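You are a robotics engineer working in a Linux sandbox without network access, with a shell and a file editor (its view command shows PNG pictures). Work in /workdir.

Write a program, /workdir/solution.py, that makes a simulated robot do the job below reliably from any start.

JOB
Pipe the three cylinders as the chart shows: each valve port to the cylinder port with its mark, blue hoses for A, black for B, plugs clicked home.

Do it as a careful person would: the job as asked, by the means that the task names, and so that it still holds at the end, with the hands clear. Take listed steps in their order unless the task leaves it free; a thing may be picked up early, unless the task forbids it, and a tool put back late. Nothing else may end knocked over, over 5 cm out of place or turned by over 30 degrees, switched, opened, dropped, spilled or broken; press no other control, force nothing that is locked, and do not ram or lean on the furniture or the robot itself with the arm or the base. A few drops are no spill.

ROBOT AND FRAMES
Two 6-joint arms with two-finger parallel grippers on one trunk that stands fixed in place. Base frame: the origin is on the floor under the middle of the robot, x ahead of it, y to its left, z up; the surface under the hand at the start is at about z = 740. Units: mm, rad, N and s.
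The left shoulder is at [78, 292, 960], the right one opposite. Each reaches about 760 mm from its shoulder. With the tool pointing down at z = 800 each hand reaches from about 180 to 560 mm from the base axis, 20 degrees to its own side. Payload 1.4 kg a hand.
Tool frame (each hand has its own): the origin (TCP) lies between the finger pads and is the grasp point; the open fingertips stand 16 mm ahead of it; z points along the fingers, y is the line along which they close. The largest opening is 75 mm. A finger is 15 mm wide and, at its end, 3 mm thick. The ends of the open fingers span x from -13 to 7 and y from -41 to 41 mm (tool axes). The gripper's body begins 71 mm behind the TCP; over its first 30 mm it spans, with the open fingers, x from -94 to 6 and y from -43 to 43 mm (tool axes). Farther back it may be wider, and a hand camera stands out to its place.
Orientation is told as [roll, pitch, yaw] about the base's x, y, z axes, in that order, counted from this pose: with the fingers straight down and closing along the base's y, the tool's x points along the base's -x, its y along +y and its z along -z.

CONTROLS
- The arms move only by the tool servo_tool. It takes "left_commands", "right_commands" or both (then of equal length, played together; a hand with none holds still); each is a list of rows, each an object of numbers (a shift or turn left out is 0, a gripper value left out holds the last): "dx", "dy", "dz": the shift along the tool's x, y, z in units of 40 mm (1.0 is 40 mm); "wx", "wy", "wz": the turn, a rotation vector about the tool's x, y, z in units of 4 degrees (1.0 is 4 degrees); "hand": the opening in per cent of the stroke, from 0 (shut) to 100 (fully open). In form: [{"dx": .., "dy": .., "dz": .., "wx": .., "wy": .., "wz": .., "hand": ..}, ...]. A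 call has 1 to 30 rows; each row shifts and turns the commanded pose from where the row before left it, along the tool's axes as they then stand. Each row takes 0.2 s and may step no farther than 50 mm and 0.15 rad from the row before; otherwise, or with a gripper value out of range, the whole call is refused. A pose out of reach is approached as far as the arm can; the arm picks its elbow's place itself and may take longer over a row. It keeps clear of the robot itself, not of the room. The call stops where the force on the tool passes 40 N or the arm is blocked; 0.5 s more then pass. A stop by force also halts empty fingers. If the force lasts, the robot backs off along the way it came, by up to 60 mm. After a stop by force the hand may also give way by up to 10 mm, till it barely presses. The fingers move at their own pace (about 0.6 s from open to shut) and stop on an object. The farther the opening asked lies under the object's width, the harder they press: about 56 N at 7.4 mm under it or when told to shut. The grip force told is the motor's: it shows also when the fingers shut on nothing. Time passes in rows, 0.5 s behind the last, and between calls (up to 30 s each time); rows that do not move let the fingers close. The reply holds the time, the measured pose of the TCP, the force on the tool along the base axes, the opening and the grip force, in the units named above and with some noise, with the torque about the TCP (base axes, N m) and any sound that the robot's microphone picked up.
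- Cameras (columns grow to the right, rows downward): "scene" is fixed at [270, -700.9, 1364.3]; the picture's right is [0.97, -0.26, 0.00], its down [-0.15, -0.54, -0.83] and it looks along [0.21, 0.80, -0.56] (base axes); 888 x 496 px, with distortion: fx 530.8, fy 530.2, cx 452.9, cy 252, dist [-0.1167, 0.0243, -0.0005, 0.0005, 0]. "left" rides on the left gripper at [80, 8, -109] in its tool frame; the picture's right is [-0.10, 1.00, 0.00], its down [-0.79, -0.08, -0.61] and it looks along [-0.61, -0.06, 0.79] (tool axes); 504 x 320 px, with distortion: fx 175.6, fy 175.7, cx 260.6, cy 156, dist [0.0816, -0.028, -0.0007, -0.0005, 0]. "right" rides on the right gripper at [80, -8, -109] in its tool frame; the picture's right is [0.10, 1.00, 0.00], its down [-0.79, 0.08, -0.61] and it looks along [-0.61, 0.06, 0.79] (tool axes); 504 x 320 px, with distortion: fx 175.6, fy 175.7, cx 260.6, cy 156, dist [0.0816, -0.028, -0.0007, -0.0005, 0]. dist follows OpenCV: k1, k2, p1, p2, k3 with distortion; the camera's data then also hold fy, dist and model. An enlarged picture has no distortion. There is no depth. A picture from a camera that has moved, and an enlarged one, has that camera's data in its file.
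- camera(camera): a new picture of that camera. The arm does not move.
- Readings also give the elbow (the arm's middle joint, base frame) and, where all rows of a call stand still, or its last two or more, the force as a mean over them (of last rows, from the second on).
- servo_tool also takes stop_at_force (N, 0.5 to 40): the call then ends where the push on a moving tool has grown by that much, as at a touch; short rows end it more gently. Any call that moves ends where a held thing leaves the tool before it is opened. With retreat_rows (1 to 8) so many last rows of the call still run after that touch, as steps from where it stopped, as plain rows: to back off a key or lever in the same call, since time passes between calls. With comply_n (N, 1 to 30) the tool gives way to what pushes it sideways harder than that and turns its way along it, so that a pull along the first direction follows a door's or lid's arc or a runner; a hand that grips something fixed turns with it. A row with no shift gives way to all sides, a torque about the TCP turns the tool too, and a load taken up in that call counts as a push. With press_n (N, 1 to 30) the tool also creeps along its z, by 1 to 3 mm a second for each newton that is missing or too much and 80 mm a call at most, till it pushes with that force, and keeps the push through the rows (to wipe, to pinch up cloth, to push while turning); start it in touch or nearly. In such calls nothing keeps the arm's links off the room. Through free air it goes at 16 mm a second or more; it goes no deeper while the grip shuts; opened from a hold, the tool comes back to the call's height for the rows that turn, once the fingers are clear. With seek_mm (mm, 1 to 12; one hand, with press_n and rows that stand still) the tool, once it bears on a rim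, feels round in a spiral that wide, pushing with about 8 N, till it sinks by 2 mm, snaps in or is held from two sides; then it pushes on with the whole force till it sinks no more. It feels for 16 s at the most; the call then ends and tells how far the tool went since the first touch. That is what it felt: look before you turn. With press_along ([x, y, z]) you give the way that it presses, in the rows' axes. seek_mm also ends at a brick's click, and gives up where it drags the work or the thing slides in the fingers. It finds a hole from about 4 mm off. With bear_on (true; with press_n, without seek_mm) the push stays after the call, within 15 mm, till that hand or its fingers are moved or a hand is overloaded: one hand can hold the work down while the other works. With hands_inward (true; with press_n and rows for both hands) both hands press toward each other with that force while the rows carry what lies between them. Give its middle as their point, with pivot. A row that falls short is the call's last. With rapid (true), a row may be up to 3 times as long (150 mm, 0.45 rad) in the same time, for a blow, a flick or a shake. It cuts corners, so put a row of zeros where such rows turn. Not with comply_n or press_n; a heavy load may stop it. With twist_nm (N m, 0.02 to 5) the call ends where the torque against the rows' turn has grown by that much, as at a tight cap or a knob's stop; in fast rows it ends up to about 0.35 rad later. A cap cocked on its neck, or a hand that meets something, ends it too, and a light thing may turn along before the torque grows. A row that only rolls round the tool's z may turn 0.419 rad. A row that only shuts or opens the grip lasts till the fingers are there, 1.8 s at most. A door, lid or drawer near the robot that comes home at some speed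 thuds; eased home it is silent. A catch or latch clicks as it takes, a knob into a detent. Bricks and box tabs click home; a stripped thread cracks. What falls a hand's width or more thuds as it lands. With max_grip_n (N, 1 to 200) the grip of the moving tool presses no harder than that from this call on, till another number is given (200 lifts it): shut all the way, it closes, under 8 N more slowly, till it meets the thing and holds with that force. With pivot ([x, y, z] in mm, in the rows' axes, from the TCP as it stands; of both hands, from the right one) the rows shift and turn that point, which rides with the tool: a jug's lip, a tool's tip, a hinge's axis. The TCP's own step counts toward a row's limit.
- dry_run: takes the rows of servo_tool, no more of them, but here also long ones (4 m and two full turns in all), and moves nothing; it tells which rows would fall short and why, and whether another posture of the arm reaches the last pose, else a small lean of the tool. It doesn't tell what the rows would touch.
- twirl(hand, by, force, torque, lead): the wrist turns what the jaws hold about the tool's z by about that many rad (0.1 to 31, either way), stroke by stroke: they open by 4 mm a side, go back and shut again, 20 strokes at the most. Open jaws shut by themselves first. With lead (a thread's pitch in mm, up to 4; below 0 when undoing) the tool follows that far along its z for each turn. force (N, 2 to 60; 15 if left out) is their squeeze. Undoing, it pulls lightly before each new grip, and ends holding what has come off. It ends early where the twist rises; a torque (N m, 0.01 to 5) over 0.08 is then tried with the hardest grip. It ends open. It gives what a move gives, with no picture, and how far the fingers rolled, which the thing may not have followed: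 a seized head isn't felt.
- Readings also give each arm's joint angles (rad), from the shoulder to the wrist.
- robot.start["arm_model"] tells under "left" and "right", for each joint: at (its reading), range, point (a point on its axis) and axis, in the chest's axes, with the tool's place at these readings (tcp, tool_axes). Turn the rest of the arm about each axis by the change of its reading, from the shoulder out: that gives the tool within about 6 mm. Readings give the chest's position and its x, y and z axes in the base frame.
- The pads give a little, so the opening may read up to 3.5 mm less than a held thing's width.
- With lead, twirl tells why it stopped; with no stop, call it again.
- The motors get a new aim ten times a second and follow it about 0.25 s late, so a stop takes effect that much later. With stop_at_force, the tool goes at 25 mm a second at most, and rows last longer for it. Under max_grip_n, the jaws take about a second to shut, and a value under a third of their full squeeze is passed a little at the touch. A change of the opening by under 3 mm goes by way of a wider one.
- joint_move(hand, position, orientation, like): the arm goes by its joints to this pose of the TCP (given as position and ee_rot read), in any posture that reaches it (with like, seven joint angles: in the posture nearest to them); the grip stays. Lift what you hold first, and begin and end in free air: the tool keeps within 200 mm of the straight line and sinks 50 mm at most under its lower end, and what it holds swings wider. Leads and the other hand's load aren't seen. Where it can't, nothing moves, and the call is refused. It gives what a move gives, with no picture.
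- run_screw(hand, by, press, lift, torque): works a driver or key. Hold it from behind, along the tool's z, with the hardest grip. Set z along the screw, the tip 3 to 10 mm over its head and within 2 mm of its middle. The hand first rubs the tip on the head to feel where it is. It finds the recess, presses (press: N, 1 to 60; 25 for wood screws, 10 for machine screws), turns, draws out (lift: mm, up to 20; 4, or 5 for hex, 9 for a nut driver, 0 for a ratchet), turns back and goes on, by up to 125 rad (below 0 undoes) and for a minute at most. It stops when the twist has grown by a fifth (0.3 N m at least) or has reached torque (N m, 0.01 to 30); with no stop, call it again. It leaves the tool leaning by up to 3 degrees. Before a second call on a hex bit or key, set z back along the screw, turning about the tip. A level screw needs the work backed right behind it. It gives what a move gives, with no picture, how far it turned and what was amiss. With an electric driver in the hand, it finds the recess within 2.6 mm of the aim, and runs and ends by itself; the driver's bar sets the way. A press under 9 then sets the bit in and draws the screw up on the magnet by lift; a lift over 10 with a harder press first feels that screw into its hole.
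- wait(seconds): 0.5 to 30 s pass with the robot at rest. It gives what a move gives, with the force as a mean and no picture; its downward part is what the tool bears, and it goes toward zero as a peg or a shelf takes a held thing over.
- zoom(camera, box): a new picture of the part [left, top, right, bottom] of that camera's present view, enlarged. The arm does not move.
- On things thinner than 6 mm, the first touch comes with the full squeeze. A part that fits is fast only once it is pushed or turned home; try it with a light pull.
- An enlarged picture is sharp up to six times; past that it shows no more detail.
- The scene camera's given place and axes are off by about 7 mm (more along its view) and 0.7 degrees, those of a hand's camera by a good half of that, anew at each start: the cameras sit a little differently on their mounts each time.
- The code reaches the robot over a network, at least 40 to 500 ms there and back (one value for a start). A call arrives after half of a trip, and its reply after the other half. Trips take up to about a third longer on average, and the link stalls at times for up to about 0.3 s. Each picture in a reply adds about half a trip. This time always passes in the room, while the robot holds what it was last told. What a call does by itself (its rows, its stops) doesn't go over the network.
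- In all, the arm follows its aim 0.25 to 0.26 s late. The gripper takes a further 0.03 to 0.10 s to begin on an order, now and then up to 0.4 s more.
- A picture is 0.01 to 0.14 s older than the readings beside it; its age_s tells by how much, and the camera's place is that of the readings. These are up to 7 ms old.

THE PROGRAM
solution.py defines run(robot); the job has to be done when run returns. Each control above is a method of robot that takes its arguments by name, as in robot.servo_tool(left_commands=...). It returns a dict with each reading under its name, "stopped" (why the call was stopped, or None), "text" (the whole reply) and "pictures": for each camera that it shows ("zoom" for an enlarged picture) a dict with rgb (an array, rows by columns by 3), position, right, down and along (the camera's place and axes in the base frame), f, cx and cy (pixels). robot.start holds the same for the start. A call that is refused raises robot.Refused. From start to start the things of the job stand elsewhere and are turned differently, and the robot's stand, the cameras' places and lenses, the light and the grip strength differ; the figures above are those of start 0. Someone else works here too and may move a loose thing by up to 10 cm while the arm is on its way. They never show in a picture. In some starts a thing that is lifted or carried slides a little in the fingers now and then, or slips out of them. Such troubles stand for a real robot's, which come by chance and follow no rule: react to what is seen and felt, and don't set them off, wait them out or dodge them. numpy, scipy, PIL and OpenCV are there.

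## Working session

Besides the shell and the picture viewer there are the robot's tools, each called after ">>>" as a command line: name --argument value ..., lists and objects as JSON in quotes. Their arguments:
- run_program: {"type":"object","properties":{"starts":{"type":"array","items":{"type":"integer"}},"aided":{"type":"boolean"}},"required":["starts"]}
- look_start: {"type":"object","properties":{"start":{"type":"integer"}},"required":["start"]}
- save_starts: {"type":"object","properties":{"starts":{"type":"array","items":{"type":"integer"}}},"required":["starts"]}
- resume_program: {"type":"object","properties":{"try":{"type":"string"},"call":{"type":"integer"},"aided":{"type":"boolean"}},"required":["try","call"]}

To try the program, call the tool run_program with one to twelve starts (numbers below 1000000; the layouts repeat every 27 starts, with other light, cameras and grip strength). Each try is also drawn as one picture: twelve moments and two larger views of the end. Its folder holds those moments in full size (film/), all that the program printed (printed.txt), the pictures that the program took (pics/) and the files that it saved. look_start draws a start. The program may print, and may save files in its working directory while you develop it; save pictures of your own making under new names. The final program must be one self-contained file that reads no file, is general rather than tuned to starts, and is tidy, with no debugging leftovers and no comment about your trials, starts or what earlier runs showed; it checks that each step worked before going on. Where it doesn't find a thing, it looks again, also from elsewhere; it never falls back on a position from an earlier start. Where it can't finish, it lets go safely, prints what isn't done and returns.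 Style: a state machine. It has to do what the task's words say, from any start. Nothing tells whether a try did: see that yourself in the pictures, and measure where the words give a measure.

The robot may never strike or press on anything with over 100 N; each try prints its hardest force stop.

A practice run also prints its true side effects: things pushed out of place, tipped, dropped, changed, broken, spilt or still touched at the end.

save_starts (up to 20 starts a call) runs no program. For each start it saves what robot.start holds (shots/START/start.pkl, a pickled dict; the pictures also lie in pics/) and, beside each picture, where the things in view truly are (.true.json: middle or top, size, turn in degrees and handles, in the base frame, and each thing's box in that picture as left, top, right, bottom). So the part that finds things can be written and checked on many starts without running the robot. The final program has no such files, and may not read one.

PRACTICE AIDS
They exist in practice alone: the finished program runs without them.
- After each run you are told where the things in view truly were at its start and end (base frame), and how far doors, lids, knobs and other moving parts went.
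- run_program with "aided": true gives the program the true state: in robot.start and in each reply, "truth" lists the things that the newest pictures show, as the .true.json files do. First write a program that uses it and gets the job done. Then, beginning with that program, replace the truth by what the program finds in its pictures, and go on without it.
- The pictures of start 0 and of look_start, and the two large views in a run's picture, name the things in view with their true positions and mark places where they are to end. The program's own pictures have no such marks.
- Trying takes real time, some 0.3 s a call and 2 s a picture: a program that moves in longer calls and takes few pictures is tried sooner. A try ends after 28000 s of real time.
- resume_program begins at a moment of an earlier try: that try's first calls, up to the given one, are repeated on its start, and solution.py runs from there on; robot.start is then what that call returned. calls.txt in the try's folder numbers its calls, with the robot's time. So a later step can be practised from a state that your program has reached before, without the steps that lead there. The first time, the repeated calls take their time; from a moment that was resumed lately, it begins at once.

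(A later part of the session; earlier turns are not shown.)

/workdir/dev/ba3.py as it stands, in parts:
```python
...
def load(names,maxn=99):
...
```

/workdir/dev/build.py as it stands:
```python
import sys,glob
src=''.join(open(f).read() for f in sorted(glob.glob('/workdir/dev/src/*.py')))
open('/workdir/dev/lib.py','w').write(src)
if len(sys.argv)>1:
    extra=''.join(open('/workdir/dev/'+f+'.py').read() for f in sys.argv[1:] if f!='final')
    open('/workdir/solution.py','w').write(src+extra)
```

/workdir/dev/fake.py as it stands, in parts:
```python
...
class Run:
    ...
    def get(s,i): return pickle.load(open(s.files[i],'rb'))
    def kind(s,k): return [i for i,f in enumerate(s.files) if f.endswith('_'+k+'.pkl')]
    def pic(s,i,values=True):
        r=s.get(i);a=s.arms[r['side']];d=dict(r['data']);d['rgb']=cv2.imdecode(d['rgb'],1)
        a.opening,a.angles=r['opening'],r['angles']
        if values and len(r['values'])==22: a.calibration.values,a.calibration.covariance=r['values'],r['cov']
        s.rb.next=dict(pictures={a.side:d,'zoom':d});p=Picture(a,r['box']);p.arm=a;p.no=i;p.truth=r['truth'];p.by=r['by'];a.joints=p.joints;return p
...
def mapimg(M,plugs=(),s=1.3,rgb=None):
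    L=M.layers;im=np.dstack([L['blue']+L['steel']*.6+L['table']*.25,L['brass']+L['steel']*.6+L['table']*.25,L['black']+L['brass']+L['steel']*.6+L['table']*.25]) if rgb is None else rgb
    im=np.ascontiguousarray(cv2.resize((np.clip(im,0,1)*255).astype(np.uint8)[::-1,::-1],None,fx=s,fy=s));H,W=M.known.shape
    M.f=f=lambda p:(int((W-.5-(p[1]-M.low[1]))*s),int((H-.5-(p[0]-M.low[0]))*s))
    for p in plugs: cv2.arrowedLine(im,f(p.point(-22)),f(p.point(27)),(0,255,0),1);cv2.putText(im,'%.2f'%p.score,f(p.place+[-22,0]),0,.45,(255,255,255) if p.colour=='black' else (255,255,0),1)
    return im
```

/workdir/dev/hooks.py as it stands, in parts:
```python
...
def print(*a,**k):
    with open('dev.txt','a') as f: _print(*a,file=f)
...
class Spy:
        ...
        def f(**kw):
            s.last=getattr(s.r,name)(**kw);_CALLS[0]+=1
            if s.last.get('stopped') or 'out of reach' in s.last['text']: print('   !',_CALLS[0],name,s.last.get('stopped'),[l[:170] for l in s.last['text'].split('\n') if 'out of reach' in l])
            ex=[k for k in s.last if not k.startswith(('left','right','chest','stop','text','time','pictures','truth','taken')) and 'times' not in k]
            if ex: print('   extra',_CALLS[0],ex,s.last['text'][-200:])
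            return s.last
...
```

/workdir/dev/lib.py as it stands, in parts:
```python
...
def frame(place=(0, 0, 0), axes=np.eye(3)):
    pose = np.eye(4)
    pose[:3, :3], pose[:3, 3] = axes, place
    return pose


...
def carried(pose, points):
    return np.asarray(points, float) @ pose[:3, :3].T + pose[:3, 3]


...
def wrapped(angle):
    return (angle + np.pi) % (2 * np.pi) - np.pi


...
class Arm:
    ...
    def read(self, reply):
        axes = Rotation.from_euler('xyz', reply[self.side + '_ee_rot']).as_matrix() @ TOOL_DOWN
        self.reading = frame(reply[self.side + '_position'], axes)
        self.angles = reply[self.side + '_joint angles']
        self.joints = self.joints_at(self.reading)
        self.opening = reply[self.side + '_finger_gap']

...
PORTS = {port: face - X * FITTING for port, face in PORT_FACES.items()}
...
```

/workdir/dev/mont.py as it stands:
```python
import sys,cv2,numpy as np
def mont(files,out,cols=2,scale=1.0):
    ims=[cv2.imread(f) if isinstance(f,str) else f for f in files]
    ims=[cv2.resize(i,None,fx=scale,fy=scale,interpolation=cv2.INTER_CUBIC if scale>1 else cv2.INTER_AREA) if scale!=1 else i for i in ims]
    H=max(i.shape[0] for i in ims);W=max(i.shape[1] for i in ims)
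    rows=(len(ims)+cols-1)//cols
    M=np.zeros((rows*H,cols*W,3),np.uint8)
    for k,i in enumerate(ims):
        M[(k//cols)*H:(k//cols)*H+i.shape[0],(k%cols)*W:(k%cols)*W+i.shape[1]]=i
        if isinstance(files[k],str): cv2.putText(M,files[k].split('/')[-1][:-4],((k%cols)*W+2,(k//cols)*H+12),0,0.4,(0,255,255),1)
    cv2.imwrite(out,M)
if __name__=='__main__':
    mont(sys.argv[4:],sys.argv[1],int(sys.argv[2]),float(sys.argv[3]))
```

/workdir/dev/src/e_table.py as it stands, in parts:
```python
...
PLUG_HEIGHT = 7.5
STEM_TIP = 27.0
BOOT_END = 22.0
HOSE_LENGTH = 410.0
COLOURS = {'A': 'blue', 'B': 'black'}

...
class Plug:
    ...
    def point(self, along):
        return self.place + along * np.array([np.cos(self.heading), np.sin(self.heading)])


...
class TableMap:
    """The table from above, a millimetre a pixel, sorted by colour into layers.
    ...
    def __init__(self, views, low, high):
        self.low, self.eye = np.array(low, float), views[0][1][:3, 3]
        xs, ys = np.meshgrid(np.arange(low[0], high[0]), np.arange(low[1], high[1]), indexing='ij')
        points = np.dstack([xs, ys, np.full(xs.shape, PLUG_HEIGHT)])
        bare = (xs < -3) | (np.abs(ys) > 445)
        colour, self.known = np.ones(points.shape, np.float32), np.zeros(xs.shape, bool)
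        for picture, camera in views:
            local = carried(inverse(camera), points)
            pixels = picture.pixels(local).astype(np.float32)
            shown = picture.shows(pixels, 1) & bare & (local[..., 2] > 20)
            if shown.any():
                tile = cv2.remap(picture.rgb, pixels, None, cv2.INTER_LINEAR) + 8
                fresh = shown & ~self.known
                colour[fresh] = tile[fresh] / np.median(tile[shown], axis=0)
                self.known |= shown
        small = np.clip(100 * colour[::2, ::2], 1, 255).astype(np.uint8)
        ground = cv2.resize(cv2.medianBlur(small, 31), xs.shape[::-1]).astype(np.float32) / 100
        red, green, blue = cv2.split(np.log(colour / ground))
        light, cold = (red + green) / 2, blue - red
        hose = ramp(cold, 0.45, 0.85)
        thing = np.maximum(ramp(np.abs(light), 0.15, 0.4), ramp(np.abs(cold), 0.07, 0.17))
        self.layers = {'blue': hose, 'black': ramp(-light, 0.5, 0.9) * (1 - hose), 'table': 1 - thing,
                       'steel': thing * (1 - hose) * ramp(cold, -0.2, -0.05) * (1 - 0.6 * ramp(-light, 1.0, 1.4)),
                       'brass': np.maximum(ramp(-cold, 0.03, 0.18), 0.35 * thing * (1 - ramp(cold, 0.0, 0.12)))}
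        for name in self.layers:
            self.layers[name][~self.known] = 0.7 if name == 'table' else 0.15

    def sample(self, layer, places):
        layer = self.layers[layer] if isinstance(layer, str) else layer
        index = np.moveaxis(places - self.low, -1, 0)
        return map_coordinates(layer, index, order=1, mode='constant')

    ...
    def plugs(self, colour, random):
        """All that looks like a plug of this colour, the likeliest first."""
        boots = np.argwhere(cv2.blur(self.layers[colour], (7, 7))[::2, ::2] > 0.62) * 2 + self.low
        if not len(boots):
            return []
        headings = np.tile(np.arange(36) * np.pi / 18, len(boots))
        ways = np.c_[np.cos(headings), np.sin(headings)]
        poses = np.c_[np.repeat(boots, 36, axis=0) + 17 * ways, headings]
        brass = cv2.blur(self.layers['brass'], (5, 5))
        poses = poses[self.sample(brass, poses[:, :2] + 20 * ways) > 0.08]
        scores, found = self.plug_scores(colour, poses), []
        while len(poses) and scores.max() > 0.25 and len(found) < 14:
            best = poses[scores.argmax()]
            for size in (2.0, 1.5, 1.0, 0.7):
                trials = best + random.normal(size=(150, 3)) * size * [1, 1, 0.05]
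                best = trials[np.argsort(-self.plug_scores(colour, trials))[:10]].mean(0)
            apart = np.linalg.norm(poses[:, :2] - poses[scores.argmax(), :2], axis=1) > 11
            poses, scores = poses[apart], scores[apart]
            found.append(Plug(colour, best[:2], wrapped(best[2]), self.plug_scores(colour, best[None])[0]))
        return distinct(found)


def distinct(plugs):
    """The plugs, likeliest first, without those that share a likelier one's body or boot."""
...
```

```bash
cd /workdir/dev; python3 - <<'E'
s=open('src/e_table.py').read()
s=s.replace("""        red, green, blue = cv2.split(np.log(colour / ground))
""","""        self.known &= np.abs(np.log(ground)).max(2) < 0.7
        red, green, blue = cv2.split(np.log(colour / ground))
""")
s=s.replace("""        return distinct(found)


def distinct""","""        return found

    def spot(self, point):
        \"\"\"Where a point above the table shows on the map.\"\"\"
        return (self.eye + (point - self.eye) * (self.eye[2] - PLUG_HEIGHT) / (self.eye[2] - point[2]))[:2]

    def outlet(self, end):
        \"\"\"Where the hose leaves a loose plug, or the plug in a port, and the way it runs from there.\"\"\"
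        if isinstance(end, Plug):
            return np.r_[end.point(-BOOT_END), end.heading + np.pi]
        return np.r_[self.spot(carried(home_pose(end), -X * BOOT_END)), np.pi]

    def trace(self, colour, end, length):
        \"\"\"Follows the hose from one end in even steps, along every way that it may take. For each
        step: the states (x, y, heading), their costs over the best one, and where each came from.\"\"\"
        own = cv2.GaussianBlur(self.layers[colour], (0, 0), 1.0)
        covered = np.maximum(1 - self.layers['table'], ~self.known)
        gap = -1.5 * np.log(0.01 + np.maximum(own, 0.25 * covered))
        turns = np.array([0, 0.06, -0.06, 0.14, -0.14, 0.26, -0.26, 0.45, -0.45])
        bend = 1.5 * np.log(1 + (turns / 0.17) ** 2)
        states = self.outlet(end) + np.array([(x, y, h) for x in (-2, 0, 2) for y in (-2, 0, 2) for h in (-0.3, 0, 0.3)])
        steps = [(states, np.zeros(len(states)), None)]
        for _ in range(int(length / TRACE_STEP)):
            states, costs, _ = steps[-1]
            parents = np.repeat(np.arange(len(states)), len(turns))
            headings = (states[:, 2:] + turns).ravel()
            ways = TRACE_STEP * np.c_[np.cos(headings), np.sin(headings)]
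            places = states[parents, :2] + ways
            costs = (costs[:, None] + bend).ravel() + sum(
                self.sample(gap, places - back * ways, outside=3.0) for back in (0, 0.5)) / 2
            order = np.argsort(costs)
            cells = np.round(np.c_[places / 2, wrapped(headings) / 0.12])[order] @ [1e6, 1e3, 1]
            kept = order[np.sort(np.unique(cells, return_index=True)[1])[:900]]
            steps.append((np.c_[places, headings][kept], costs[kept] - costs.min(), parents[kept]))
        return steps

    def link_costs(self, colour, ends):
        \"\"\"For each two ends, how badly the map agrees with one hose between them.\"\"\"
        table = np.full((len(ends), len(ends)), NO_LINK)
        for i, end in enumerate(ends):
            steps = self.trace(colour, end, HOSE_LENGTH + 90)
            states, costs = (np.concatenate([step[k] for step in steps]) for k in (0, 1))
            lengths = np.concatenate([np.full(len(step[1]), n * TRACE_STEP) for n, step in enumerate(steps)])
            for j, other in enumerate(ends):
                loose = isinstance(end, Plug) and isinstance(other, Plug)
                expected, leeway = (HOSE_LENGTH, 8) if loose else (HOSE_LENGTH + 10, 18)
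                miss = states - self.outlet(other)
                total = costs + (miss[:, :2] ** 2).sum(1) / 32 + 2 * wrapped(miss[:, 2] + np.pi) ** 2
                total = total + np.hypot(1, (lengths - expected) / leeway) ** 2 / 2
                table[i, j] = min(total.min(), NO_LINK)
        return (table + table.T) / 2


def home_pose(port):
    \"\"\"The pose of a plug that is home in the port.\"\"\"
    return frame(PORTS[port] - X * HEX_END)


def pairings(indices):
    \"\"\"Every way to pair some of the indices off.\"\"\"
    if len(indices) < 2:
        return [[]]
    first, rest = indices[0], indices[1:]
    return pairings(rest) + [[(first, other)] + pairs for other in rest
                             for pairs in pairings([k for k in rest if k != other])]


def best_pairs(costs):
    \"\"\"The likeliest pairing, each pair with how much worse the best pairing without it is.\"\"\"
    options = sorted((sum(costs[pair] - 0.9 * NO_LINK for pair in pairs), pairs)
                     for pairs in pairings(list(range(len(costs)))))
    least, best = options[0]
    return [(*pair, next(cost for cost, pairs in options if pair not in pairs) - least) for pair in best]


def distinct""")
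s=s.replace("def sample(self, layer, places):","def sample(self, layer, places, outside=0.0):").replace("mode='constant')","cval=outside)")
s=s.replace("STEM_TIP = 27.0","HEX_END = 13.0\nSTEM_TIP = 27.0").replace("COLOURS =","TRACE_STEP = 5.0\nNO_LINK = 40.0\nCOLOURS =")
open('src/e_table.py','w').write(s)
E
python3 build.py; cat > t17.py <<'E'
from fake import *
import time
def path_to(M,colour,a,b):
    steps=M.trace(colour,a,500);o=M.outlet(b);best=None
    for n,(st,c,p) in enumerate(steps):
        if n<55: continue
        t=c+((st[:,:2]-o[:2])**2).sum(1)/8
        if best is None or t.min()<best[0]: best=(t.min(),n,t.argmin())
    _,n,k=best;P=[]
    for m in range(n,0,-1): P.append(steps[m][0][k,:2]);k=steps[m][2][k]
    return np.array(P),n*5
if __name__=='__main__':
  ims=[]
  for n in('015_*','016_start1','016_start22','016_start2','016_start13'):
    R=Run(n);l=[R.get(i) for i in R.kind('loc')];l=[x for x in l if len(x['nos'])>2][0]
    ps=[R.pic(i) for i in l['nos'][1:]+l['nos'][:1]];t=time.time()
    M=TableMap([(p,l['camera']) for p in ps],(-320,-520),(20,520));rnd=np.random.default_rng(0)
    P=[p for p in distinct(M.plugs('blue',rnd)+M.plugs('black',rnd)) if p.score>.5];im=mapimg(M,P,1.2);out=[]
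    for c in('blue','black'):
        E=[p for p in P if p.colour==c][:8];C=M.link_costs(c,E)
        for i,j,m in best_pairs(C):
            Q,L=path_to(M,c,E[i],E[j]);cv2.polylines(im,[np.array([M.f(q) for q in Q])],False,(0,255,255),1);out.append('%s %.0f m%.0f L%d'%(c[:3],C[i,j],m,L))
    print(n,np.round([p.score for p in P],2),out,'%.1fs'%(time.time()-t));ims.append(im)
  mont(ims[:3],'/workdir/v/a.png',1)
E
python3 t17.py
```

```text
015_* [0.96 0.95 0.93 0.93 0.91 0.89 0.89 0.87 0.87 0.8  0.75 0.72 0.6  0.57 0.56 0.56 0.52] ['blu 1 m35 L420', 'blu 1 m35 L410', 'blu 1 m3 L400', 'blu 1 m3 L400', 'bla 1 m35 L410', 'bla 1 m35 L415', 'bla 1 m35 L410'] 8.2s
016_start1 [0.97 0.91 0.88 0.88 0.88 0.87 0.83 0.83 0.72 0.67 0.6  0.55 0.51] ['blu 1 m35 L415', 'blu 1 m2 L405', 'blu 1 m2 L400', 'bla 1 m31 L415', 'bla 1 m35 L415', 'bla 1 m35 L410'] 7.1s
016_start22 [0.99 0.93 0.92 0.91 0.9  0.88 0.87 0.83 0.82 0.79 0.71 0.58 0.55 0.54] ['blu 1 m0 L415', 'blu 1 m28 L415', 'bla 1 m35 L415', 'bla 1 m1 L415', 'bla 1 m35 L415'] 6.7s
016_start2 [0.99 0.98 0.97 0.94 0.94 0.93 0.92 0.89 0.87 0.85 0.83 0.75 0.59 0.58 0.55 0.54] ['blu 1 m35 L415', 'blu 1 m1 L415', 'blu 1 m0 L415', 'bla 1 m35 L420', 'bla 1 m0 L415', 'bla 1 m0 L415'] 8.8s
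016_start13 [0.98 0.91 0.9  0.89 0.88 0.86 0.84 0.81 0.8  0.74 0.74 0.73 0.73 0.72 0.7  0.63 0.63 0.6  0.58] ['blu 1 m35 L420', 'blu 2 m1 L415', 'blu 1 m27 L420', 'bla 1 m35 L415'] 8.3s
```

View /workdir/v/a.png

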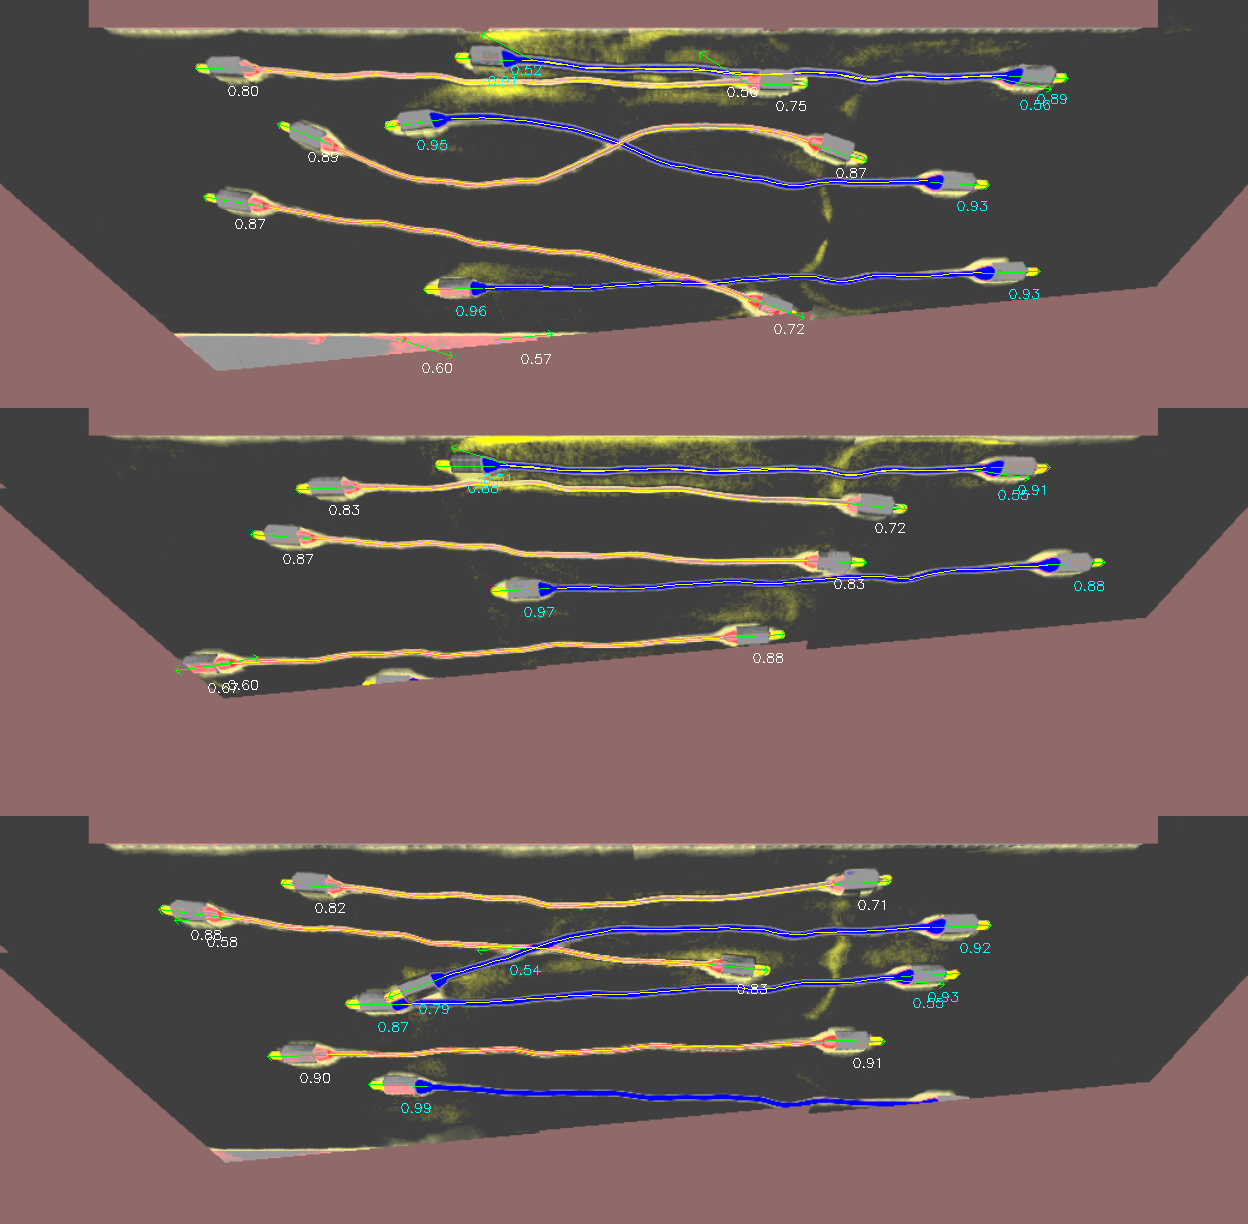

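```bash
cd /workdir/dev; python3 - <<'E'
from fake import *
ims=[]
for r in('010','011','013'):
    L=pickle.load(open(f'/workdir/runs/{r}_start0/log.pkl','rb'))
    print(r,[(l['tag'],l['cam'],l['box']) for l in L])
    for l in L:
        if l['box'] is not None and l['cam']=='right' and l['last']['right_finger_gap']<20 and len(ims)<6:
            ims.append(cv2.rotate(l['reply']['pictures']['zoom']['rgb'][:,:,::-1],cv2.ROTATE_180))
print([i.shape for i in ims])
mont(ims,'/workdir/v/a.png',3,1)
E
```

```text
010 [('pre', 'right', [190, 90, 330, 190]), ('pre', 'scene', [460, 310, 540, 370]), ('in', 'scene', [460, 310, 540, 370]), ('pressed', 'scene', [460, 310, 540, 370]), ('pressed', 'right', [220, 110, 300, 170]), ('after', 'right', None), ('after', 'scene', [460, 310, 540, 370]), ('after', 'scene', None)]
011 [('P8', 'scene', [470, 315, 530, 360]), ('P8', 'right', [220, 110, 300, 170]), ('P14', 'scene', [470, 315, 530, 360]), ('P14', 'right', [220, 110, 300, 170]), ('P20', 'scene', [470, 315, 530, 360]), ('P20', 'right', [220, 110, 300, 170]), ('P26', 'scene', [470, 315, 530, 360]), ('P26', 'right', [220, 110, 300, 170]), ('P30', 'scene', [470, 315, 530, 360]), ('P30', 'right', [220, 110, 300, 170])]
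013 [('start', 'right', [220, 110, 300, 170]), ('F0', 'right', [220, 110, 300, 170]), ('F3', 'right', [220, 110, 300, 170]), ('F6', 'right', [220, 110, 300, 170]), ('F9', 'right', [220, 110, 300, 170]), ('F12', 'right', [220, 110, 300, 170]), ('F14', 'right', [220, 110, 300, 170]), ('F16', 'right', [220, 110, 300, 170]), ('F18', 'right', [220, 110, 300, 170]), ('F20', 'right', [220, 110, 300, 170])]
[(319, 504, 3), (319, 504, 3), (319, 504, 3), (319, 504, 3), (319, 504, 3), (319, 504, 3)]
```

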